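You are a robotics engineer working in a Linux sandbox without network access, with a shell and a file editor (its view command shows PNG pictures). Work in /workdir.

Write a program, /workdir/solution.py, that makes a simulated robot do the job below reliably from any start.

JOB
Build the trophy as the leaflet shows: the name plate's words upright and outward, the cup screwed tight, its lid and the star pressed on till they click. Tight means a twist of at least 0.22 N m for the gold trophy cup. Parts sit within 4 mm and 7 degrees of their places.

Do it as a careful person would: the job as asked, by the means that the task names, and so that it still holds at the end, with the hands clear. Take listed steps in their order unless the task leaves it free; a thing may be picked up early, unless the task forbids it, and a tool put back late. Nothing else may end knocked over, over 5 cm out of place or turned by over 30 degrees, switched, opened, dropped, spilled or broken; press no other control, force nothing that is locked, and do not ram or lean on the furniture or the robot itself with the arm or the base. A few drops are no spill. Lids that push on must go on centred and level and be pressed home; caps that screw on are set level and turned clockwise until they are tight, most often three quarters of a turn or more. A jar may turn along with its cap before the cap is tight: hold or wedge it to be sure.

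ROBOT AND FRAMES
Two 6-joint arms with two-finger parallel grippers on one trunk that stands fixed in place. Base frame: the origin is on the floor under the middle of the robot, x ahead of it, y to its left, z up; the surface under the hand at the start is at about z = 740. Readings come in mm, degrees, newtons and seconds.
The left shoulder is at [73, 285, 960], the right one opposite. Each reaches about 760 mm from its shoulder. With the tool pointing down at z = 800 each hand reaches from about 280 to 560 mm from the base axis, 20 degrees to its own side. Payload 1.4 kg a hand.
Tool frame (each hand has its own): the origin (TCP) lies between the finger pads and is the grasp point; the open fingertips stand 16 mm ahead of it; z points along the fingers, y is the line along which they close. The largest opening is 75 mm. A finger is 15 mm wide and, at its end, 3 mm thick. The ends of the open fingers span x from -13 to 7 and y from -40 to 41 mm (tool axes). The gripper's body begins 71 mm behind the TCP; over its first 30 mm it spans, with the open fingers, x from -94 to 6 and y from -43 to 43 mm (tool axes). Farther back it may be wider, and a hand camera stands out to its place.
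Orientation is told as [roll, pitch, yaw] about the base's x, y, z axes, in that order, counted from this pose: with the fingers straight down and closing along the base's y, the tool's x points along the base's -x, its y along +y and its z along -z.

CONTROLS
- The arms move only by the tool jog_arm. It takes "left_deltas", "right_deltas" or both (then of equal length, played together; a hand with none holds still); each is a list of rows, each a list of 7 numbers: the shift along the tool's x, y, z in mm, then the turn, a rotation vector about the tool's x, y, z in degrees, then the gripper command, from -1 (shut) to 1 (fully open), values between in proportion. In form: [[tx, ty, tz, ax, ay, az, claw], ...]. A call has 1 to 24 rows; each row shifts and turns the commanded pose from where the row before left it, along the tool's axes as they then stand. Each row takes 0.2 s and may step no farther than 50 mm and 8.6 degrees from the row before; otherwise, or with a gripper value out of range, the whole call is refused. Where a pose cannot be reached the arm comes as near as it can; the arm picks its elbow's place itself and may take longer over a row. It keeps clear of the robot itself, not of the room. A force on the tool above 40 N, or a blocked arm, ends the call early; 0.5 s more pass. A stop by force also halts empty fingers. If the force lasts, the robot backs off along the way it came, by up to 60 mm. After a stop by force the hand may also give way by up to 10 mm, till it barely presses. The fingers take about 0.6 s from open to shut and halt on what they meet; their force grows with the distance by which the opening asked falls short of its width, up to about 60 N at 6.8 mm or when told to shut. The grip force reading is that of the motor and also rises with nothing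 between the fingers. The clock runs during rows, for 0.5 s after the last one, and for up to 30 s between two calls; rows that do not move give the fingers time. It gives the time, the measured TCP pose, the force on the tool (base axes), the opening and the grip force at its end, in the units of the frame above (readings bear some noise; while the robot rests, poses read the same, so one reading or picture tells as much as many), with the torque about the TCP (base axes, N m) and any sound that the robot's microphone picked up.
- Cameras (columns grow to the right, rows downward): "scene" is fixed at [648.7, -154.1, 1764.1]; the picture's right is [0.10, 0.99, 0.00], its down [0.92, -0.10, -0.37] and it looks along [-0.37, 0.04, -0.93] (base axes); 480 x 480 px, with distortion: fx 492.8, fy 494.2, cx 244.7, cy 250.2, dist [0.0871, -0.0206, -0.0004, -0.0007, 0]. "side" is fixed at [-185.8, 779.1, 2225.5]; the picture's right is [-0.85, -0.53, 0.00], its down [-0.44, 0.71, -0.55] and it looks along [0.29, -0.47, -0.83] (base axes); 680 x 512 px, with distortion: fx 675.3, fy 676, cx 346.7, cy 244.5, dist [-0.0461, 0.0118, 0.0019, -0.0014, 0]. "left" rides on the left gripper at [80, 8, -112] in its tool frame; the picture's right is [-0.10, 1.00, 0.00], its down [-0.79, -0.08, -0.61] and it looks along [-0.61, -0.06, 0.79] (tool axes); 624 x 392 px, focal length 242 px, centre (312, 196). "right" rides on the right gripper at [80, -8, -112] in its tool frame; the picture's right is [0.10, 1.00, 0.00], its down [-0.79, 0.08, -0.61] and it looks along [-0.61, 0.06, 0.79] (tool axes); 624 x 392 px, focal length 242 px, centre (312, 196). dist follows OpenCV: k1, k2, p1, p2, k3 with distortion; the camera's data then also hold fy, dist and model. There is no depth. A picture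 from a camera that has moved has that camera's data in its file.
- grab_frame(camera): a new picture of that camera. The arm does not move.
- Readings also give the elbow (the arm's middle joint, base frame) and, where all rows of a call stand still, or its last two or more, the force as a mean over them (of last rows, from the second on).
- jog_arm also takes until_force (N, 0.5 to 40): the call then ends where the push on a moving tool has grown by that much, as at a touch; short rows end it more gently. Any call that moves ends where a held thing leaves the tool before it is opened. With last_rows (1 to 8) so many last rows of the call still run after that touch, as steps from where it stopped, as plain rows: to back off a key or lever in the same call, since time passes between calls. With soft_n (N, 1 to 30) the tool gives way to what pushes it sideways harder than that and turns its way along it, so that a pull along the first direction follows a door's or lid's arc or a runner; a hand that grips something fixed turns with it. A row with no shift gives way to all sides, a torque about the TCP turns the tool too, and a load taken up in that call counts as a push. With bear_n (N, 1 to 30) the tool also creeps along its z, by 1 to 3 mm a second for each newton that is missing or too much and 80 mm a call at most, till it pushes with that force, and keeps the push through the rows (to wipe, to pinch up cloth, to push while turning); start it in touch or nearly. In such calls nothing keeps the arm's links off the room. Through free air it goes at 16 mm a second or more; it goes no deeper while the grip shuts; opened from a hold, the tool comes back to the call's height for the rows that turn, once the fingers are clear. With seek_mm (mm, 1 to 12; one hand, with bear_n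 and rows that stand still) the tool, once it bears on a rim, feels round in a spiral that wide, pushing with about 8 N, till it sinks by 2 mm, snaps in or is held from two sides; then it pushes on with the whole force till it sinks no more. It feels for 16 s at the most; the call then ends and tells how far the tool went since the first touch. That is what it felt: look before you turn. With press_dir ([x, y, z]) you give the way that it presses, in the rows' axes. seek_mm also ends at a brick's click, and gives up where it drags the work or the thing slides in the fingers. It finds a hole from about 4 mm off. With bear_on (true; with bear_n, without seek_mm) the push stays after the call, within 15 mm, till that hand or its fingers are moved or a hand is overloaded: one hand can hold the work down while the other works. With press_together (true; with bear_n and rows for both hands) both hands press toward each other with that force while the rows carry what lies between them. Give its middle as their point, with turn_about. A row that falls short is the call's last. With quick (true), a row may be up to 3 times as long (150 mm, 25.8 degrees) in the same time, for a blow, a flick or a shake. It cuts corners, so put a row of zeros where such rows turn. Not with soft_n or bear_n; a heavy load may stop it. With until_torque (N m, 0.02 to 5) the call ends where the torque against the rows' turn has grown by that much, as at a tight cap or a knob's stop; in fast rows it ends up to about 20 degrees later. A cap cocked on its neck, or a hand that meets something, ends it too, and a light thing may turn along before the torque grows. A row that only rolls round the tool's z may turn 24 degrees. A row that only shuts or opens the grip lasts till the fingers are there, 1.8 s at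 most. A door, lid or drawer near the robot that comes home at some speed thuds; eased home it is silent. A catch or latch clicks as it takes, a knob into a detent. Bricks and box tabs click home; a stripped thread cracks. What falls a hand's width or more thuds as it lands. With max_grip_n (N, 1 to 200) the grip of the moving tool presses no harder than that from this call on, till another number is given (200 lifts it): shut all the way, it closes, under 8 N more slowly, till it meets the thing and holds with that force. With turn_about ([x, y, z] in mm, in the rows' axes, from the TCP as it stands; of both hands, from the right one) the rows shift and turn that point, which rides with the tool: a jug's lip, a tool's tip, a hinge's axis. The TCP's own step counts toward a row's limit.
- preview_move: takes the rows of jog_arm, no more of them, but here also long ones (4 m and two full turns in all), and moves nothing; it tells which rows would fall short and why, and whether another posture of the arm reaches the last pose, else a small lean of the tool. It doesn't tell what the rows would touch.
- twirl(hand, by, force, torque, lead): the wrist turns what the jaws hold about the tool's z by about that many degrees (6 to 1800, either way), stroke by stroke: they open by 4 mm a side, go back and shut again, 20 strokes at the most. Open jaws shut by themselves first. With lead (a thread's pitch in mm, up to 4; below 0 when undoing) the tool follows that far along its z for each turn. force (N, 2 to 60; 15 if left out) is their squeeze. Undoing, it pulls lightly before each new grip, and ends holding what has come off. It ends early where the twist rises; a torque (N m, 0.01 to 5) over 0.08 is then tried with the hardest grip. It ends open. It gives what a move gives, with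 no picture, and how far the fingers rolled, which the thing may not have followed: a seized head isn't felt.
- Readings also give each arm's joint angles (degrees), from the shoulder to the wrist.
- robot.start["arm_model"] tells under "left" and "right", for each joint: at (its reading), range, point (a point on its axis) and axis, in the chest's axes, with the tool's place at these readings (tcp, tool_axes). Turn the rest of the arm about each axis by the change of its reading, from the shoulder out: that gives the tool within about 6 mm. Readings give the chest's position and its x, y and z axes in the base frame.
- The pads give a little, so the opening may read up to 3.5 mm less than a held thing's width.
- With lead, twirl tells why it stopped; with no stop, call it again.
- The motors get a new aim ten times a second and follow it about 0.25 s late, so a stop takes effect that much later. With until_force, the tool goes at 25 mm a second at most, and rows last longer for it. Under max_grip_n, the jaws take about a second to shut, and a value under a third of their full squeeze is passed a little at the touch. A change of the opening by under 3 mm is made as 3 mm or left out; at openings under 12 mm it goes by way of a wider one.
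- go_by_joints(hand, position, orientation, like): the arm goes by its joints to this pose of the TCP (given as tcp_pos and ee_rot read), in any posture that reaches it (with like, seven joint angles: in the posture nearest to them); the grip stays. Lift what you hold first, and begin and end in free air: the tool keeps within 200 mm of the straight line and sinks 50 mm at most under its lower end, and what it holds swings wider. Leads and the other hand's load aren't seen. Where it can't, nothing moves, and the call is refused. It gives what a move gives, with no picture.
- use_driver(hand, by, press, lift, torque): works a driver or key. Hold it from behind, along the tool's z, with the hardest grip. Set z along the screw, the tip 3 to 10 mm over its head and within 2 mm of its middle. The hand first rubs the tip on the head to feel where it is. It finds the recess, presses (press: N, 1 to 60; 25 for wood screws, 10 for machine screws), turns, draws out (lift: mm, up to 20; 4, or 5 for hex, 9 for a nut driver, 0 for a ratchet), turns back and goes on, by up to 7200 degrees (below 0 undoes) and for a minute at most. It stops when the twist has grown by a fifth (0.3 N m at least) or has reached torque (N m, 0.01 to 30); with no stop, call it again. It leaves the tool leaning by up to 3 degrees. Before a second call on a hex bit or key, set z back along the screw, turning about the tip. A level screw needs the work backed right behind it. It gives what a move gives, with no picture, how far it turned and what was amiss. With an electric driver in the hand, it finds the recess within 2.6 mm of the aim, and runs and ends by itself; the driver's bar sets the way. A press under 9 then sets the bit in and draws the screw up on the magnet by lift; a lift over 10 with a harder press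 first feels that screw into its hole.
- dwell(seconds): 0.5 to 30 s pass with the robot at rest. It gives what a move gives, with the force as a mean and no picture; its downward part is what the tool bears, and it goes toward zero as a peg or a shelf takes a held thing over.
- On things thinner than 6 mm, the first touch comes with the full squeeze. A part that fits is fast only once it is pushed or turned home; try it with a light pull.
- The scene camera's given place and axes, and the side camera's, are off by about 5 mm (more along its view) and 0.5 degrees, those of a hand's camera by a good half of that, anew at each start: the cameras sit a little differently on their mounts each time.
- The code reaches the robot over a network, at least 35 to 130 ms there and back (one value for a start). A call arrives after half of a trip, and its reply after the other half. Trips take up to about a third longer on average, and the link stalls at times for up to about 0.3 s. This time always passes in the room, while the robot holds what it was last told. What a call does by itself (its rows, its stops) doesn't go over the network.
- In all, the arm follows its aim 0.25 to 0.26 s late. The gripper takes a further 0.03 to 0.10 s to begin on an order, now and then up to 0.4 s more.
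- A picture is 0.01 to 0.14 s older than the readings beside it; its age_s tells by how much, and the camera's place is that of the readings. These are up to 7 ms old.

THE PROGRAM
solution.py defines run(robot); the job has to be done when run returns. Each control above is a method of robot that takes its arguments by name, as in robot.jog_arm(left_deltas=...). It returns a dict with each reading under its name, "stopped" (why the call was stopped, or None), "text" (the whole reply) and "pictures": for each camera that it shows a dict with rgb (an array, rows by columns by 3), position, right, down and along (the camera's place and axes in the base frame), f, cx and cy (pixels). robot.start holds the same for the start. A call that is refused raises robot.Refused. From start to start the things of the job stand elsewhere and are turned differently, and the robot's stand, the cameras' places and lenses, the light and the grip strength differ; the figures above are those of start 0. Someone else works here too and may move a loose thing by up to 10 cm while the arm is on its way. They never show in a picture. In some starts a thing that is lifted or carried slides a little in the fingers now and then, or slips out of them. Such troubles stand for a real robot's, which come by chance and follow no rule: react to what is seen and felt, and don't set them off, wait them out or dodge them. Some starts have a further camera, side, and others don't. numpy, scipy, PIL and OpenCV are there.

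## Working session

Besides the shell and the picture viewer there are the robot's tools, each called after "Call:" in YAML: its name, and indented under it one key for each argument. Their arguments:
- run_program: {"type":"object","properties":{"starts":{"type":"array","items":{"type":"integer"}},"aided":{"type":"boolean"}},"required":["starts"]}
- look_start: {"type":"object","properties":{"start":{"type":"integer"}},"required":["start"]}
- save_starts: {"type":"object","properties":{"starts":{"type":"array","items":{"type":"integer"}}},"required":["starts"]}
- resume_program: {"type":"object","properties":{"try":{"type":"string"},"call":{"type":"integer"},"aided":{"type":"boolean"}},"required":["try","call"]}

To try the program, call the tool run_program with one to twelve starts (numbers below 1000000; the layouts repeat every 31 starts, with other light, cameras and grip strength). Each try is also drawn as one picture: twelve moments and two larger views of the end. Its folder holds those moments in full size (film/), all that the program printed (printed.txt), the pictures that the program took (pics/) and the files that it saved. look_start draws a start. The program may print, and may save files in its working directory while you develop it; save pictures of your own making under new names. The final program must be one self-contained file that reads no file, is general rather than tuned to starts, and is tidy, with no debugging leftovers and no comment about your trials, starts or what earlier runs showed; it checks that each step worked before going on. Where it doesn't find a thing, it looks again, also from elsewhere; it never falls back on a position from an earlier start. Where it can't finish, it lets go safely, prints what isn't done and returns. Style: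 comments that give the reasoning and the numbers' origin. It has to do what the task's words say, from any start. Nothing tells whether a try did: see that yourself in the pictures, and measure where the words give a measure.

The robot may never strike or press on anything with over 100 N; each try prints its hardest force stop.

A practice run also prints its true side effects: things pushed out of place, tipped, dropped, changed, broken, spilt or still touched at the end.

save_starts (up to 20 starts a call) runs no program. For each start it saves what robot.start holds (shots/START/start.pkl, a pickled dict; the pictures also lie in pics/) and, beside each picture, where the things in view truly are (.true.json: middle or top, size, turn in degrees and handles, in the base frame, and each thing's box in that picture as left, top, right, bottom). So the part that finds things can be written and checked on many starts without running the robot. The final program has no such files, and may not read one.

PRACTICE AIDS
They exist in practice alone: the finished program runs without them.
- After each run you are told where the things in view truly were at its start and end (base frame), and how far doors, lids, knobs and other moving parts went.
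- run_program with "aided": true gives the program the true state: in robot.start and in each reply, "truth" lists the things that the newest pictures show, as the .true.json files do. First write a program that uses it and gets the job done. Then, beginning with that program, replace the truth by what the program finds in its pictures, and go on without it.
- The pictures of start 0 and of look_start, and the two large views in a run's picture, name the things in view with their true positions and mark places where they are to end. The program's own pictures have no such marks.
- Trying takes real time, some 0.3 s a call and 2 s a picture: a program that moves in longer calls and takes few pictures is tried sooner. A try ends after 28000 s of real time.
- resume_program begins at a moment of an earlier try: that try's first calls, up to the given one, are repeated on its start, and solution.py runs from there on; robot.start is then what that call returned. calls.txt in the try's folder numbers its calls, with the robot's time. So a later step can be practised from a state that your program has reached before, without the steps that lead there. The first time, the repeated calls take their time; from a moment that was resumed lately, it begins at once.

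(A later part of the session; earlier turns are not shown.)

```bash
cd /workdir && cat src/h_bench.py
```

```text
# ---------------------------------------------------------------------------------------------
# The bench: what is known of the things on it, and how to look at them.
# ---------------------------------------------------------------------------------------------

# Each part's pose in the finished trophy, from the leaflet and the parts' heights.
SEATS = {'plate': shift(0, -46.6, 5), 'drum': shift(0, 0, 30), 'dish': shift(0, 0, 48), 'column': shift(0, 0, 52),
         'top': shift(0, 0, 116), 'stem': shift(0, 0, 132), 'cup': shift(0, 0, 160), 'lid': shift(0, 0, 212),
         'star': shift(0, 0, 234)}

# Viewpoints for measuring an arm: bearing from the line to the parts, radius, height, tilt, swing, roll.
# They stay above the rod (z = 909) and bring every joint into play.
SURVEY = [(0, 250, 1000, 0, 0, 0), (22, 360, 965, 5, 0, -10), (28, 300, 970, 0, 0, -60), (15, 340, 980, 15, -30, -25),
          (0, 420, 965, 22, 0, 0), (-15, 340, 980, 15, 30, 25), (-25, 330, 970, 0, 0, 60), (-20, 370, 965, 5, 0, 10),
          (-8, 400, 965, 12, -15, 80), (8, 400, 965, 12, 15, -80), (0, 330, 1060, 20, 0, 0)]
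# Viewpoints for finding things again: a few first, then more.
OVERVIEWS = [[(0, 300, 980, 5, 0, 0), (20, 380, 965, 15, 0, 0), (-20, 380, 965, 15, 0, 0)],
             [(45, 280, 980, 0, 0, 0), (25, 300, 970, 0, 0, -70), (0, 200, 1000, -10, 0, 0), (-25, 300, 970, 0, 0, 70),
              (-45, 280, 980, 0, 0, 0), (0, 460, 965, 30, 0, 0)]]


class Bench:
    def __init__(self, robot):
        self.link = Link(robot)
        self.arms = [Arm(self.link, 'left'), Arm(self.link, 'right')]
        self.arms[0].other, self.arms[1].other = self.arms[::-1]
        self.room = Room()
        self.lost_at = 400 * X                  # where a thing last left the fingers unbidden
        self.poses, self.built = {}, {}         # poses of the loose things, and of the parts on the base in its frame
        self.clicked = set()                    # the parts that were heard to click home

    def model(self, name):
        if name == 'base':
            return sum((MODELS[part].moved(seat) for part, seat in self.built.items()), MODELS['base'])
        return MODELS[name]

    def top(self, name):
        return carry(self.poses[name], self.model(name).points)[:, 2].max()

    def lies(self, name):
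        return name in self.poses and self.poses[name][2, 2] < 0.9

    def note(self, name, pose):
        """Records where a thing now stands (None: nowhere), for finding it and for keeping clear of it."""
        posts = self.room.posts
        for key in (name, 'rod') if name == 'base' else (name,):
            self.poses.pop(key, None)
            posts.pop(key, None)
        if pose is None:
            return
        self.poses[name] = pose
        if name == 'base':
            stack = max([0] + [seat[2, 3] + MODELS[part].points[:, 2].max() for part, seat in self.built.items()])
            posts[name] = [(*carry(pose, [x, y, 0])[:2], 34, TABLE + 41) for x in (-22, 22) for y in (-25, 22)]
            posts['rod'] = [(*pose[:2, 3], 10, TABLE + ROD_TIP), (*pose[:2, 3], 29, TABLE + stack)]
        elif name in ('stand', 'plate') and not self.lies(name):
            length, radius = (58, 24) if name == 'stand' else (24, 10)
            posts[name] = [(*carry(pose, MODELS[name].middle + x * X)[:2], radius, self.top(name))
                           for x in np.linspace(-length, length, 5)]
        else:
            middle = carry(pose, MODELS[name].middle)[:2]
            posts[name] = [(*middle, norm(carry(pose, MODELS[name].points)[:, :2] - middle, axis=1).max(), self.top(name))]

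    def load(self, arm):
        """Some points on the held thing, in the tool frame."""
        if arm.held:
            points = self.model(arm.held).points
            return carry(arm.hold, points[::len(points) // 60 + 1])

    def travel(self, arm, goal):
        q = arm.rig.joints(goal)
        if leeway(q) < 0:
            raise Trouble(f'the {arm.name} arm cannot reach that far')
        arm.swing(self.room.route(arm, q, self.load(arm)), 22 if arm.held else 36)

    def park(self, arm):
        """Takes an arm high and to its own side, out of the other's way."""
        home = facing(arm.side, polar(arm.side, 22 * arm.side, 270, 1070), 25)
        if norm(place(arm.pose) - place(home)) > 25:
            self.travel(arm, home)

    def visit(self, arm, goal):
        """Goes to a viewpoint and yields its picture, unless there is no way."""
        try:
            self.travel(arm, goal)
        except Trouble as trouble:
            print(f'A viewpoint is left out: {trouble}.')
        else:
            yield self.observe(arm)

    def tour(self, arm, target, viewpoints):
        """Pictures of the table round the target from the viewpoints, raised where they aren't free."""
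        for bearing, radius, z, tilt, swing, roll in viewpoints:
            for higher in range(0, 150, 25):
                point = polar(arm.side, heading(target - shoulder(arm.side)) + bearing, radius - higher / 2, z + higher)
                goal = facing(arm.side, point, tilt + higher / 10) @ turn(X, -swing) @ turn(Z, -roll)
                q = arm.rig.joints(goal)
                if leeway(q) > 2 and self.room.clearance(arm, q, arm.opening, self.load(arm)) > 20:
                    yield from self.visit(arm, goal)
                    break

    def circle_round(self, arm, point):
        """Pictures of a point from up to four sides, past what stands over it."""
        eyes = np.vstack([circle(radius, z, 24) for radius in (140, 190) for z in (260, 310)])
        wrists = (turn(Y, -np.array([0, 15, 30]))[:, None] @ DOWN @ turn(Z, np.arange(-90, 91, 30))).reshape(-1, 4, 4)
        toward = heading(point - shoulder(arm.side))
        tools = shift(point) @ turn(Z, toward) @ shift(eyes)[:, None] @ wrists @ shift(-place(arm.rig.mount))
        x, y, z = np.moveaxis(place(inverse(tools @ arm.rig.mount) @ shift(point)), -1, 0)
        q = arm.rig.joints(tools)
        # The fingers cover the lower half of the picture.
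        able = (abs(x / z) < 0.8) & (abs(y / z + 0.28) < 0.2) & (leeway(q) > 3)
        able &= self.room.clearance(arm, q, arm.opening, self.load(arm)) > 25
        for bearing in (90, 180, 270, 0):
            off = abs(wrap(heading(eyes.T) - bearing))[:, None]
            cost = np.where(able & (off < 45), off / 30 + abs(q[..., 5]) / 60 + abs(x / z) + z / 100, np.inf)
            if cost.min() < np.inf:
                yield from self.visit(arm, tools[np.unravel_index(cost.argmin(), cost.shape)])

    def survey(self):
        """Finds the kit, and measures both arms against it."""
        for arm in self.arms:
            arm.resync()
            arm.open(75)
        # Until the things are known, nothing may sweep lower than the rod's tip.
        self.room.posts['unknown'] = [(450, 0, 600, TABLE + ROD_TIP)]
        for arm in self.arms:
            self.park(arm)
        scene = View(self.link.robot.grab_frame(camera='scene')['pictures']['scene'])
        marks = scene.on_level(small_blobs(scene), TABLE + 12)
        marks = marks[(marks[:, 0] > 180) & (norm(marks[:, :2], axis=1) < 850)]
        if len(marks) < 3:
            raise Trouble('the parts are not in view')
        surveys = {}
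        for arm in self.arms:
            views = surveys[arm.rig] = list(self.tour(arm, np.median(marks, 0), SURVEY))
            self.park(arm)
            arm.table_hue = np.median([view.table_hue for view in views], 0)
            arm.rig.measure_mount(views[::2])
            for view in views:
                arm.covered(view)
            align_roughly(arm.rig, views, marks)
        views = [view.posed(rig.camera(view.reading)) for rig in surveys for view in surveys[rig]]
        poses = identify({name: sum((sightings(view, name, MODELS[name]) for view in views), []) for name in KIT})
        calibrate(surveys, poses)
        del self.room.posts['unknown']
        self.enter(poses)
        self.room.chart([scene] + [view.posed(rig.camera(view.reading)) for rig in surveys for view in surveys[rig]])
        if len(poses) < len(KIT):
            self.take_stock()

    def enter(self, poses):
        for name, pose in poses.items():
            if name == 'rack':
                self.note('plate', pose @ PLATE_IN_STAND)
            self.note('stand' if name == 'rack' else name, pose)

    def lookouts(self, doubtful):
        """Tours that may show the things in the list, which shrinks meanwhile: (arm, target, viewpoints)."""
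        for viewpoints, rank in ((OVERVIEWS[0], 0), (OVERVIEWS[0], 1), (OVERVIEWS[1], 0), (OVERVIEWS[1], 1)):
            done = []
            for name in list(doubtful):
                target = place(self.poses[name]) if name in self.poses else self.lost_at
                arm = sorted(self.arms, key=lambda arm: norm(target - shoulder(arm.side)) + 400 * bool(arm.held))[rank]
                bearing = heading(target - shoulder(arm.side))
                if name in doubtful and not any(other is arm and abs(bearing - earlier) < 25 for other, earlier in done):
                    done.append((arm, bearing))
                    yield arm, target, viewpoints

    def take_stock(self):
        """Looks round, from more and more places, till every loose thing is accounted for."""
        settled = [*self.built, *(arm.held for arm in self.arms)]
        doubtful = [name for name in ('base', *SEATS, 'stand') if name not in settled]
        seen, views = {}, []
        # A thing that has been moved may be anywhere within 100 mm of where it was.
        self.room.posts['unknown'] = [(x, y, radius + 100, top) for name in (*doubtful, 'rod')
                                      for x, y, radius, top in self.room.posts.get(name, ())]
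        try:
            for arm, target, viewpoints in self.lookouts(doubtful):
                self.park(arm.other)
                for view in self.tour(arm, target, viewpoints):
                    views.append(view)
                    doubtful[:] = [name for name in doubtful if not self.confirm(view, name)]
                    if not doubtful:
                        return
                racked = {'stand', 'plate'} <= set(doubtful) and ('plate' in self.poses) == ('stand' in self.poses)
                racked &= not self.lies('plate')
                sought = [name for name in doubtful if not (racked and name in ('stand', 'plate'))] + ['rack'] * racked
                known = sum((self.model(name).moved(T) for name, T in self.poses.items() if name not in doubtful), Model())
                for view in views:
                    view.paint(known, view.labels, colour=UNSEEN)
                for name, view in itertools.product(sought, views):
                    if (name, view) not in seen:
                        seen[name, view] = sightings(view, name, self.model(name), fallen=True)
                found = identify({name: sum((seen[name, view] for view in views), []) for name in sought},
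                                 [carry(T, MODELS[name].middle)[:2] for name, T in self.poses.items() if name not in doubtful])
                print('    stock', doubtful, {n: place(T) for n, T in found.items()})  #DBG
                self.enter(found)
                found = [*found, *['stand', 'plate'] * ('rack' in found)]
                doubtful[:] = [name for name in doubtful if name not in found]
        finally:
            del self.room.posts['unknown']
        if set(doubtful) - {'stand'}:
            raise Trouble(f'not to be found: {", ".join(doubtful)}')

    def confirm(self, view, name):
        """Whether a picture shows a thing where it was noted or, if it is astray, on its seat in the trophy."""
        if name in self.poses:
            return self.sight(view, name) is not None
        due = next(part for part in SEATS if part not in self.built)
        if name != due or 'base' not in self.poses or not self.seated(view, name, self.seat(name)):
            return False
        if name in ('lid', 'star') and name not in self.clicked:
            self.note(name, self.poses['base'] @ self.seat(name))
        else:
            self.build(name, self.seat(name))
        return True

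    @staticmethod
    def seat(name):
        """Where a part comes to rest when it is put on; the cup then stands on its thread."""
        return shift(THREAD * (name == 'cup') * Z) @ SEATS[name]

    def build(self, name, seat):
        self.built[name] = seat
        self.note(name, None)
        self.note('base', self.poses['base'])

    def seated(self, view, name, seat):
        """Whether a picture shows the part on that seat, within the 4 mm that are allowed."""
        model, whole = MODELS[name], copy.copy(view)
        whole.cover = view.cover + model.moved(self.poses['base'] @ seat)
        base = self.sight(whole, 'base')
        base = self.poses['base'] if base is None else base
        trophy = self.model('base')
        fit = view.fit(model, base @ seat, (0.7, 0.7, 4, 0.5, 0.5, 0.5), 6, trophy.moved(base))
        # Edges that the trophy has without the part prove nothing: the lid's rim looks like the cup's.
        anyway = view.pixels(carry(base, view.contour(trophy, base, view.cover)[:, :3]))
        weights = fit.weights * (cdist(fit.pixels, anyway).min(1, initial=99) > 3)
        support = weights @ fit.agreement / (weights.sum() + 8)
        print('    seated', name, round(fit.support, 2), round(support, 2), round(weights.sum()), round(merit(view, model, fit), 2), place(inverse(base @ seat) @ fit.pose))  #DBG
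        return support > 0.5 and merit(view, model, fit) > 0.2 and abs(place(inverse(base @ seat) @ fit.pose)[2] - 1) < 4

    def observe(self, arm):
        """Takes a picture, and measures in it how the held thing sits in the fingers."""
        view = arm.look()
        if arm.held:
            fit = self.fit_held(arm, view.posed(arm.rig.mount))
            print('    hold', arm.held, round(fit.support, 2), place(fit.pose) - place(arm.hold), rotvec(fit.pose @ inverse(arm.hold)), arm.opening)  #DBG
            if fit.support > (0.25 if arm.held == 'base' else 0.4):
                arm.hold = fit.pose
            else:
                arm.unsure = True
            held = self.model(arm.held).moved(view.pose @ inverse(arm.rig.mount) @ arm.hold)
            view.cover += held
            view.paint(held, view.labels, colour=UNSEEN)
        return view

    def fit_held(self, arm, view):
        """The jaws centre a thing, but it may slide down the pads and swivel between them."""
        model, pads = self.model(arm.held), arm.grip.pads
        turns = {'base': (0.2, 0.4, 0.2), 'plate': (0.2, 0.4, 0.2), 'star': (3, 2, 3)}.get(arm.held, (0.2, 2, 0.2))
        fit = view.fit(model, arm.hold, (2, 1.5, 1.5, *turns), 8, pivot=pads)
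        if arm.held == 'base' or fit.support > 0.6 and arm.held != 'plate':
            return fit
        # The plate is seen face on, where a swivel hardly spoils the fit; a round part's outline
        # looks much the same at a mirrored tilt, so a swivel is only believed if all else fails.
        slides = (0,) if fit.support > 0.6 else (0, 8, 16, 24)
        swivels = (0,) if fit.support > 0.45 and arm.held in ROUND else (0, 10, -10, 20, -20, 32, -32, 45, -45)
        down = -arm.pose[2, :3] * [1, 0, 1]
        guesses = [shift(slide * down) @ about(carry(arm.hold, pads), turn(Y, degrees)) @ arm.hold
                   for slide in slides for degrees in swivels]
        other = max((view.fit(model, guess, (2, 1.5, 1.5, turns[0], 5, turns[2]), 8, pivot=pads) for guess in guesses),
                    key=lambda other: merit(view, model, other) - norm(rotvec(other.pose @ inverse(arm.hold))) / 1000)
        change = other.pose @ inverse(fit.pose)
        print('    other', round(fit.support, 2), round(other.support, 2), rotvec(change), carry(other.pose, pads) - carry(fit.pose, pads))  #DBG
        moved = abs(rotvec(change)[1]) > 6 or norm(carry(other.pose, pads) - carry(fit.pose, pads)) > 4
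        return other if moved and other.support > fit.support + 0.05 else fit

    def read_plate(self, arm):
        """1 if the held plate shows its words upright, -1 if upside down, 0 if it shows its blank back."""
        view = self.observe(arm).posed(arm.rig.mount)
        z, x = np.mgrid[3:35.1:0.5, -26:26.1:0.5]
        pixels = view.pixels(carry(arm.hold, np.dstack([x, 0 * x - 1, z])))
        face = cv2.remap(view.rgb.mean(2) + 5, pixels.astype(np.float32), None, cv2.INTER_LINEAR)
        # Ink is what is darker than its surroundings. The words darken the face by 6 to 14 percent, and as
        # their capitals stand over the small letters, their centre lies about 3 mm above the plate's.
        ink = np.maximum(0.94 - face / cv2.morphologyEx(face, cv2.MORPH_CLOSE, np.ones((15, 15))), 0)
        print('    words', ink.mean(), np.average(z - 19, weights=ink + 1e-9))  #DBG
        return np.sign((ink * (z - z.mean())).sum()) if ink.mean() > 0.03 else 0

    def sight(self, view, name):
        """The pose that a picture gives a thing near its noted place, or None if it isn't there."""
        model, guess, company = self.model(name), self.poses[name], (name,)
        if name == 'plate' and not self.lies(name):
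            model, company = MODELS['rack'].moved(inverse(PLATE_IN_STAND)), ('plate', 'stand')
        others = sum((self.model(other).moved(T) for other, T in self.poses.items()
                      if other not in company and norm(place(T) - place(guess)) < 170), Model())
        spin = 0.02 if name in ROUND and abs(guess[2, 2]) > 0.99 else 8
        for reach in (12, 30):
            fit = view.fit(model, guess, (10, 10, 1.5, 0.15, 0.15, spin), reach, others)
            print('    sight', name, round(fit.support, 2), round(merit(view, model, fit), 2), place(fit.pose) - place(guess), rotvec(fit.pose @ inverse(guess)))  #DBG
            if merit(view, model, fit) > 0.5 and norm(place(fit.pose) - place(guess)) < 22:
                self.note(name, at([*fit.pose[:2, 3], guess[2, 3]], turn(Z, rotvec(fit.pose @ inverse(guess))[2]) @ guess))
                return fit.pose
        return None

    def read_heading(self, arm):
        """Finds afresh which way the trophy faces. Only its foot tells: the rest looks alike from all sides."""
        foot = MODELS['base'] + MODELS['plate'].moved(SEATS['plate'])
        stack = Model(*self.model('base').pieces[len(foot.pieces):])
        headings, evidence, base = np.arange(0, 360, 0.5), [], self.poses['base']
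        self.park(arm.other)
        for view in self.circle_round(arm, place(base)):
            found = max((view.fit(stack, base, (10, 10, 1.5, 0.15, 0.15, 0.02), reach) for reach in (10, 25)), key=lambda fit: fit.support)
            print('    stack', round(found.support, 2), place(found.pose) - place(base))  #DBG
            if found.support > 0.5:
                base = at([*found.pose[:2, 3], TABLE], base)
                fits = [view.fit(foot, found.pose @ turn(Z, a), (2, 2, 1.5, 0.15, 0.15, 8), 0, stack.moved(found.pose))
                        for a in range(0, 360, 10)]
                # By chance, marble and shadows bear out about 0.3 of the edges.
                evidence.append(np.max([max(fit.weights @ (fit.agreement - 0.3), 0) *
                                        np.exp(-(wrap(headings - heading(fit.pose[:3, 0])) / 4) ** 2) for fit in fits], 0))
                print('    foot', [(round(float(headings[k])), round(evidence[-1][k])) for k in range(720) if evidence[-1][k] > max(1, evidence[-1][k - 1], evidence[-1][(k + 1) % 720])])  #DBG
        if not evidence:
            raise Trouble('the base is not where it was')
        self.note('base', shift(place(base)) @ turn(Z, headings[np.sum(evidence, 0).argmax()]))
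        print('  heading', wrap(heading(self.poses['base'][:3, 0]))); tr(self, 'base')  #DBG

    def locate(self, arm, name):
        """A thing's pose, from a fresh picture."""
        view = self.observe(arm)
        if arm.unsure:
            raise Trouble(f'the {arm.held} is not in the fingers as it should be')
        pose = self.sight(view, name)
        if pose is None:
            raise Trouble(f'the {name} is not where it was')
        if name == 'base' and 'cup' in self.built:
            # A camera that is a degree askew sees foot and rim 4 mm out of line, and the rim is what counts.
            head = sum((MODELS[part].moved(self.built[part]) for part in ('cup', 'lid') if part in self.built), Model())
            fit = max((view.fit(head, pose, (3, 3, 1, 0.15, 0.15, 0.02), reach) for reach in (0, 9)), key=lambda fit: fit.support)
            print('    head', round(fit.support, 2), place(fit.pose) - place(pose))  #DBG
            pose = fit.pose if fit.support > 0.55 else pose
        return pose
```

```bash
cd /workdir && cat src/i_hands.py
```

```text
# ---------------------------------------------------------------------------------------------
# Fetching things and setting them down.
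# ---------------------------------------------------------------------------------------------

ANY_WAY = np.arange(0, 360, 15)


class Grip:
    """How the pads meet a part.

    height: on the z axis of a frame in the part. ahead: of the TCP. width: of the part there.
    squeeze: in N. floor: the fingertips' least height. spins, leans: the tool's turns about
    that axis and from it. price: counts against this grip in planning.
    """

    def __init__(self, height, ahead, width, squeeze, floor, spins=ANY_WAY, leans=np.arange(0, 360, 5), frame=np.eye(4), price=0):
        self.width, self.squeeze, self.floor, self.frame, self.price = width, squeeze, floor, frame, price
        self.pads, self.opening = carry(frame, height * Z), min(width + 24, 75)
        pad = shift(0.45 * ahead - 4, 0, ahead)         # on the finger's slanting middle line
        tools = frame @ shift(height * Z) @ turn(Z, spins)[:, None] @ turn(Y, -np.array(leans)) @ DOWN @ inverse(pad)
        self.tools = tools.reshape(-1, 4, 4)

    def tools_for(self, pose):
        """The tool's poses on a part at that pose, with the fingers pointing down and clear of the table."""
        tools, frame = pose @ self.tools, pose @ self.frame
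        # The jaws close level, but round a part that lies on its side they may turn by 30 degrees.
        standing = frame[2, 2] > 0.9
        tools = tools[(abs(tools[..., 2, 1]) < (0.06 if abs(frame[2, 2]) > 0.9 else 0.51)) & (tools[..., 2, 2] < -0.45)]
        lowest = fingertip_height(tools) - abs(tools[..., 2, 1]) * self.opening / 2
        return shift(np.maximum((frame[2, 3] + self.floor if standing else TABLE - 1.5) - lowest, 0)[:, None] * Z) @ tools


def by_foot(height, ahead, width):
    """A grip on a toppled part, from its side or from below, that leaves its head free for the other hand."""
    return Grip(height, ahead, width, 40, 0, np.r_[-30:31:15, 150:211:15], np.arange(65, 296, 10))


def across_star(x, y, spin, width):
    """A grip on the lying star, at that place from its middle."""
    return Grip(5, 9, width, 25, -1.5, [spin, spin + 180], frame=inverse(STAR_LYING) @ shift(x, y, 0))


# The base is carried by what is still bare of its rod, and at last by the cup.
# The plate is best held by its ends, where the camera sees its face; its leans keep the hand off the rod.
# The star's grips: to put it in, to hold it out by its lower points, and four more to move it.
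GRIPS = {'base': [*(Grip(125, 0, 6, 60, floor) for floor in (62, 134, 163)), Grip(214, 2, 55.2, 60, 180, leans=[-15, 0, 15])],
         'plate': [Grip(33, 9, 62, 50, 27, [90], np.arange(40, 65, 5)), Grip(33, 14, 62, 50, 0, [90, 270], np.r_[75:106:5, 255:286:5]),
                   Grip(33, 9, 2, 50, 27, [0, 180], np.r_[-50:-10:5, 60], price=10)],
         'drum': [Grip(9, 9, 55.7, 40, 1), by_foot(7, 9, 55.7)],
         'dish': [Grip(4, 10, 53.6, 40, -1.5), by_foot(4, 9, 53.6)],
         'column': [Grip(60, 0, 39.1, 30, 20), by_foot(12, 4, 39.1)],
         'top': [Grip(10, 9, 47.7, 40, 1), by_foot(9, 9, 47.7)],
         'stem': [Grip(26, 4, 24, 40, 6), by_foot(2, 5, 32)],
         'cup': [Grip(54, 2, 55.2, 40, 20), by_foot(34, 4, 53)],
         'lid': [Grip(26, 8, 15.8, 40, 19), by_foot(7.4, 8, 56)],
         'star': [Grip(35.9, 5, 36.1, 60, 0, [90], [22]), across_star(0, 16, 90, 22.3), across_star(0, -5.8, 90, 36.1),
                  across_star(0, 5.6, 0, 49), across_star(3.5, 4.9, 54, 36.1), across_star(-3.5, 4.9, -54, 36.1)]}
FINGERTIP = np.array([[x, 0, FINGER[-1][0], 1] for x in FINGER[-1][1:3]])
BASE_WEIGHT = 8.0                               # N, as the arm felt it

# A way to move a thing: the arm, its grip, the tool's pose in the thing's frame, and where to.
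Plan = namedtuple('Plan', 'cost arm grip tool target')


def leaning(tools):
    """The angles by which tools lean from pointing straight down."""
    return np.degrees(np.arccos(np.clip(-tools[..., 2, 2], -1, 1)))


def fingertip_height(tools):
    return (tools[..., 2, :] @ FINGERTIP.T).min(-1)


def backed(tools, top):
    """The tool poses drawn back along their own axes, till the fingertips are 22 mm over that height."""
    length = np.clip((top + 22 - fingertip_height(tools)) / np.maximum(-tools[..., 2, 2], 0.1), 35, 110)
    return tools @ shift(-length[..., None] * Z)


def all_ways(spots, rest=np.eye(4)):
    """Poses on these spots, in every heading."""
    return (shift(spots)[:, None] @ turn(Z, ANY_WAY) @ rest).reshape(-1, 4, 4)


def crowding(arm, tools, opening, other_tool, other_opening):
    """How awkwardly near to the other hand each of these tool poses brings an arm's hand."""
    own, theirs = (S[S[:, 3] > 0] for S in (hand_spheres(arm.side, opening), hand_spheres(-arm.side, other_opening)))
    centres = carry(other_tool, theirs[:, :3])
    gap = np.array([(cdist(carry(tool, own[:, :3]), centres) - own[:, 3:] - theirs[:, 3]).min() for tool in tools])
    return np.where(gap > 25, (np.maximum(70 - gap, 0) / 15) ** 2, np.inf)


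class Handler(Bench):
    def strain(self, arm, stages, opening, skip):
        """How awkward it is to lead the tool through these stages (each an array of poses); inf if it can't."""
        q = arm.rig.joints(np.array(stages))
        spare = leeway(q).min(0)
        cost = np.full(len(spare), np.inf)
        q, spare, able = q[:, spare > 1.5], spare[spare > 1.5], spare > 1.5
        if able.any():
            gap = self.room.clearance(arm, q, opening, skip=(*skip, 'other arm'), floor=False).min(0)
            cost[able] = (np.maximum(14 - spare, 0) / 5) ** 2 + ((q[0, :, 4] - 90) / 30) ** 2 + (q[0, :, 5] / 80) ** 2 + \
                np.where(gap > 1, (np.maximum(15 - gap, 0) / 7) ** 2, np.inf)
            # The robot's shelf shouldn't come between the camera and what the fingers hold.
            eye, aim = (place(np.array(stages)[:, able] @ T) for T in (arm.rig.mount, shift(25 * Z)))
            share = np.clip((eye - SHELF)[..., 2] / np.maximum(eye - aim, 1)[..., 2], 0, 1)
            cost[able] += (np.maximum(SHELF[0] + 20 - (eye[..., 0] + share * (aim - eye)[..., 0]).min(0), 0) / 8) ** 2
        return cost

    @staticmethod
    def company(name):
        """The obstacles that a hand has to come near in taking a thing."""
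        return {'base': ('base', 'rod'), 'plate': ('plate', 'stand')}.get(name, (name,))

    def grasps(self, name, arms, grips):
        """For each arm and grip: the tool's poses in the thing's frame, and how awkward each is to take."""
        for arm, grip in itertools.product(arms, grips):
            if arm.held == name and arm.grip is grip:
                yield arm, grip, inverse(arm.hold)[None], np.zeros(1)
            elif name in self.poses and not arm.held and len(tools := grip.tools_for(self.poses[name])):
                stages = [tools, backed(tools, self.top(name)), shift(20 * Z) @ tools]
                taking = grip.price + self.strain(arm, stages, grip.opening, self.company(name))
                yield arm, grip, inverse(self.poses[name]) @ tools[taking < np.inf], taking[taking < np.inf]

    def plan(self, name, targets, prices=0.0, rises=(0, 30), skip=(), lean=60, grasps=None):
        """The easiest way to take a thing and bring it to one of the target poses, each with its price.

        rises: the heights over a target through which it has to pass. lean: the most that the tool
        may lean from the vertical there. Returns None if there is no way.
        """
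        best = Plan(np.inf, *[None] * 4)
        grips = [GRIPS[name][len(set(self.built) & {'column', 'stem', 'cup'})]] if name == 'base' else GRIPS[name]
        for arm, grip, tools, taking in self.grasps(name, self.arms, grips) if grasps is None else grasps:
            leans = np.degrees(np.arccos(np.clip(-targets[:, 2, :3] @ tools[:, :3, 2].T, -1, 1)))
            # A first sieve: the wrist can't be farther from the shoulder than the arm is long.
            spans = cdist(place(inverse(targets) @ shift(shoulder(arm.side))), place(tools @ shift(-44, 0, -240)))
            least = np.where((leans <= lean + 1) & (spans < 545), np.reshape(prices, (-1, 1)) + taking + (leans / 25) ** 2, np.inf)
            order = np.argsort(least, axis=None)
            for first in range(0, min(len(order), 40000), 500):
                m, n = np.unravel_index(order[first:first + 500], least.shape)
                if least[m[0], n[0]] >= best.cost:
                    break
                ends = targets[m] @ tools[n]
                stages = [shift(rise * Z) @ ends for rise in rises] + [shift(rises[0] * Z) @ ends @ shift(-50 * Z)]
                cost = least[m, n] + self.strain(arm, stages, grip.opening, (*self.company(name), *skip))
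                k = cost.argmin()
                if cost[k] < best.cost:
                    best = Plan(cost[k], arm, grip, tools[n[k]], targets[m[k]])
        return best if best.arm else None

    def close_on(self, arm, name, grip, pose, goal):
        """Shuts the jaws on a thing at that pose, with the tool at the goal."""
        if norm(place(arm.pose) - place(goal)) > 2.5:
            arm.nudge(goal, free=False)
        width = arm.shut(grip.squeeze)
        print('    shut', name, width, place(arm.pose) - place(goal), rotvec(arm.pose @ inverse(goal)))  #DBG
        # The pads give by up to 3.5 mm.
        if not max(grip.width - 4.5, 0.5) < width < grip.width + 2.5:
            self.let_go(arm, carry(pose, self.model(name).points)[:, 2].max())
            raise Trouble(f'the fingers did not close on the {name} as they should')
        hold = inverse(arm.pose) @ pose
        arm.held, arm.grip = name, grip
        arm.hold = arm.first_hold = shift(-carry(hold, grip.pads)[1] * Y) @ hold

    def fetch(self, name, plan):
        """Looks at the thing from close by, takes it, and lifts it clear."""
        arm = plan.arm
        self.park(arm.other)
        if arm.held == name:
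            return
        arm.open(plan.grip.opening)
        self.travel(arm, backed(self.poses[name] @ plan.tool, self.top(name)))
        pose = self.locate(arm, name)
        goal = pose @ plan.tool
        arm.settle(backed(goal, self.top(name)), tries=1)
        # The last mm go straight down: fingertips that meet the table stay where they meet it.
        near = shift(8 * Z) @ goal @ shift(-5 * Z)
        arm.line(near)
        arm.settle(near, tries=2)
        arm.line(near, shift(5 * Z) @ goal, goal, pace=3, free=False)
        if name == 'plate' and self.lies(name):
            arm.press(7)                        # or the fingertips would ride up over its 2 mm
        self.close_on(arm, name, plan.grip, pose, goal)
        self.note(name, None)
        self.lost_at = place(pose)
        arm.push = BASE_WEIGHT * Z * (name == 'base')
        arm.line(shift(20 * Z) @ arm.pose, pace=6)
        self.observe(arm)

    def withdraw(self, arm, goal):
        """Moves the tool straight toward a pose, as far as the arm reaches and keeps off the robot itself."""
        poses = np.array([between(arm.pose, goal, part) for part in np.linspace(0, 1, 11)])
        q = arm.rig.joints(poses)
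        centres, radii = self.room.body(arm, np.nan_to_num(q), arm.opening)
        gap = (self.room.own_gap(arm, np.nan_to_num(q), centres) - radii)[:, :-8].min(1)
        reached = np.cumprod((leeway(q) > min(leeway(arm.q) - 0.5, 1)) & (gap > min(gap[0] - 1, 3))).sum()
        if reached > 1:
            arm.line(poses[reached - 1])

    def let_go(self, arm, top):
        """Opens the fingers and draws them back till they are over that height."""
        arm.open(arm.opening + 20)
        self.withdraw(arm, backed(arm.pose, top))
        if fingertip_height(arm.pose) < top + 10:
            self.withdraw(arm, shift((top + 20 - fingertip_height(arm.pose)) * Z) @ arm.pose)

    def set_down(self, arm, target):
        name, goal = arm.held, target @ inverse(arm.hold)
        self.travel(arm, shift(25 * Z) @ goal)
        self.observe(arm)
        # If the thing has shifted in the fingers, the table will turn it back; only its height matters.
        planned, lowest = (carry(pose, self.model(name).points)[:, 2].min() for pose in (target, goal @ arm.hold))
        goal = shift((planned - lowest) * Z) @ goal
        arm.settle(shift(8 * Z) @ goal, tries=1)
        arm.line(shift(-2 * Z) @ goal, pace=3, free=False)
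        if arm.push.any():
            arm.press(0)
        if name == 'star':
            target = shift(*carry(target, MODELS[name].middle)[:2], TABLE) @ turn(Z, heading(target[:3, 2]) + 90) @ STAR_LYING
        self.note(name, target)
        self.let_go(arm, self.top(name))
        self.locate(arm, name)

    def free_spots(self, name, radius):
        """Places on the table with room for a thing of that radius, and the room to spare at each."""
        spots = np.dstack([self.room.centres, np.full(Room.CELLS, TABLE)])[::2, ::2].reshape(-1, 3)
        skip = (name, 'rod') if name == 'base' else (name,)
        spare = np.minimum(self.room.gap(spots, skip), 3 * (self.room.lookup(self.room.table, spots) - radius) + radius) - radius
        return spots[spare > 15], spare[spare > 15]

    def put_away(self, arm):
        """Sets the held thing down on the nearest free spot, the way it was picked up."""
        name, arm.hold = arm.held, arm.first_hold
        spots, spare = self.free_spots(name, 66 if name == 'base' else 32)
        prices = norm((spots - place(arm.pose))[:, :2], axis=1) / 50 + (np.maximum(60 - spare, 0) / 20) ** 2
        self.lay(name, spots, prices)

    def relay(self, name, arms):
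        """Moves a part to where these arms have it at hand."""
        spots, spare = self.free_spots(name, 32)
        radii = np.array([norm((spots - shoulder(arm.side))[:, :2], axis=1) for arm in arms])
        self.lay(name, spots, (((radii - 400) / 50) ** 2).mean(0) + (np.maximum(80 - spare, 0) / 20) ** 2)

    def lay(self, name, spots, prices):
        """Moves a thing to the best of these spots."""
        rests, grip = [resting(name)], next((arm.grip for arm in self.arms if arm.held == name), None)
        if grip is GRIPS['star'][0]:
            # Held along its axis, the star is stood on its peg at a slant, from which it sinks flat.
            rests = [shift(0, STAR_MIDDLE, 3) @ turn(X, 52) @ turn(Z, 180)]
        elif name == 'plate' and grip in GRIPS[name][::2]:
            rests = [np.eye(4)]
        elif name in TILTS and (grip is GRIPS[name][1] or self.lies(name)):
            rests = toppled(name)
        targets = np.concatenate([all_ways(spots, rest) for rest in rests])
        self.move(name, targets, np.tile(np.repeat(prices, len(ANY_WAY)), len(rests)))

    def move(self, name, targets, prices=0.0):
        plan = self.plan(name, targets, prices)
        if plan is None:
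            raise Trouble(f'there is no way to move the {name}')
        print('  move', name, plan.arm.name, round(plan.cost, 1), place(plan.target), heading(plan.target[:3, 0]), angle(plan.tool[:3, 2], -Z))  #DBG
        self.fetch(name, plan)
        self.set_down(plan.arm, plan.target)

    def meetings(self, name, taker, takes):
        """Yields plans for the other hand to hold a part out, each with one of the taker's poses on the part."""
        giver = taker.other
        spots = np.mgrid[280:461:60, -120:121:80, 900:1061:80].reshape(3, -1).T
        wrists = (turn(X, np.arange(-60, 61, 20))[:, None] @ turn(Z, np.arange(-90, 91, 30))).reshape(-1, 4, 4)
        tools = np.array([facing(taker.side, spot, np.arange(10, 91, 20)) for spot in spots])
        tools = (tools[..., None, :, :] @ wrists).reshape(-1, 4, 4)
        prices = self.strain(taker, [tools, tools @ shift(-70 * Z)], 60, ()) + (leaning(tools) / 25) ** 2
        tools, prices = tools[prices < 30], prices[prices < 30]
        grasps = self.grasps(name, [giver], [giver.grip if giver.held else GRIPS[name][1]])
        for take, (_, grip, own, taking) in itertools.product(takes, grasps):
            # The star's points leave so little to hold that it has to be taken in an easy, well measured posture.
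            if len(own) and (name != 'star' or taking.min() < 4):
                grasp = giver, grip, own, taking + crowding(giver, own, grip.width, take, GRIPS[name][0].opening)
                if plan := self.plan(name, tools @ inverse(take), prices, (0,), lean=120, grasps=[grasp]):
                    yield plan, take

    def hand_over(self, name, takers, flip=np.eye(4)):
        """Gets a part into one of these hands in the grip for putting it in, and returns that hand.

        A lying part can only be picked up from its side, but has to be put in along its axis. So the
        other hand picks it up and holds it out. flip: takes the part as if it were turned by that.
        """
        grip = GRIPS[name][0]
        takes = flip @ grip.tools[leaning(grip.tools) < 56]
        if name in ROUND:
            takes = takes[(leaning(takes) < 1) & (abs(takes[:, 0, 1]) > 0.999)]     # across the jaws that hold it
        for _ in range(3):
            options = [option for taker in takers for option in self.meetings(name, taker, takes)]
            if options:
                break
            self.relay(name, [taker.other for taker in takers])
        else:
            raise Trouble(f'the {name} cannot be held out')
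        plan, take = min(options, key=lambda option: option[0].cost)
        giver, taker = plan.arm, plan.arm.other
        print('  pass', round(plan.cost, 1), place(plan.target), giver.rig.joints(plan.target @ plan.tool), taker.rig.joints(plan.target @ take))  #DBG
        self.fetch(name, plan)
        mark('fetched')  #DBG
        self.travel(giver, plan.target @ inverse(giver.hold))
        self.observe(giver)
        taker.open(grip.opening)
        pose = giver.pose @ giver.hold
        self.lost_at = place(pose)
        self.travel(taker, pose @ take @ shift(-70 * Z))
        mark('met')  #DBG
        for back in (35, 12):
            pose = self.sight_held_out(taker, pose)
            taker.settle(pose @ take @ shift(-back * Z), tries=2)
        taker.line(pose @ take, pace=4)
        self.close_on(taker, name, grip, pose @ flip, pose @ take)
        giver.open(giver.opening + 12)
        self.withdraw(giver, giver.pose @ shift(-60 * Z))
        self.park(giver)
        giver.open(75)
        self.observe(taker)
        return taker

    def regrip_plate(self):
        """Passes the plate from hand to hand till it is held by its upper corners, its words toward the camera."""
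        words = 0
        for _ in range(5):
            # Each pass changes the edge that is held and, unless the words are merely upside down, the face.
            flip = about(MODELS['plate'].middle, turn(Y if words else X, 180))
            words = self.read_plate(self.hand_over('plate', [arm.other for arm in self.arms if arm.held] or self.arms, flip))
            if words > 0:
                return
        raise Trouble('the words on the plate cannot be made out')

    @staticmethod
    def sight_held_out(taker, guess):
        """The pose of the part in the other hand, from a picture of the taker's camera."""
        view, giver = taker.look(), taker.other
        hand = fingers(giver.opening, 1).moved(guess @ inverse(giver.hold))
        fit = view.fit(MODELS[giver.held], guess, (4, 4, 4, 2, 2, 2), 14, hand)
        print('    held out', round(fit.support, 2), place(inverse(guess) @ fit.pose), rotvec(inverse(guess) @ fit.pose))  #DBG
        if fit.support < 0.45:
            giver.unsure = True
            raise Trouble(f'the {giver.held} is not seen in the other hand')
        return fit.pose

    def retreat(self, arm):
        """Takes a hand up out of harm's way, with what it still holds."""
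        arm.resync()
        if arm.held and abs(arm.opening - arm.width) > min(0.5 * arm.width, 5):
            self.lost_at = place(arm.pose)
            arm.open(75)
        if arm.held == 'base':
            arm.push = BASE_WEIGHT * Z
            return self.put_away(arm)
        if not arm.held and arm.claw < 1:
            self.let_go(arm, TABLE)
        lowest = carry(arm.pose, self.load(arm))[:, 2].min() if arm.held else fingertip_height(arm.pose)
        over = self.top('base') if norm((place(arm.pose) - place(self.poses.get('base', DOWN)))[:2]) < 60 else TABLE + ROD_TIP
        if lowest < over + 20:
            self.withdraw(arm, shift((over + 25 - lowest) * Z) @ arm.pose)
        if not arm.held:
            arm.open(75)

    def recover(self, part, again):
        """After a mishap: finds out afresh where everything is. If it isn't the first, the part is found or taken anew."""
        for arm in self.arms:
            self.retreat(arm)
        if again and part in self.poses and part != 'plate':
            self.lost_at = place(self.poses.pop(part))
        self.take_stock()
        doubtful = [arm for arm in self.arms if arm.held and (arm.unsure or again)]
        for arm in self.arms:
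            arm.unsure = False
        for arm in doubtful:
            if arm.held == 'plate':
                self.regrip_plate()
            else:
                self.put_away(arm)
```

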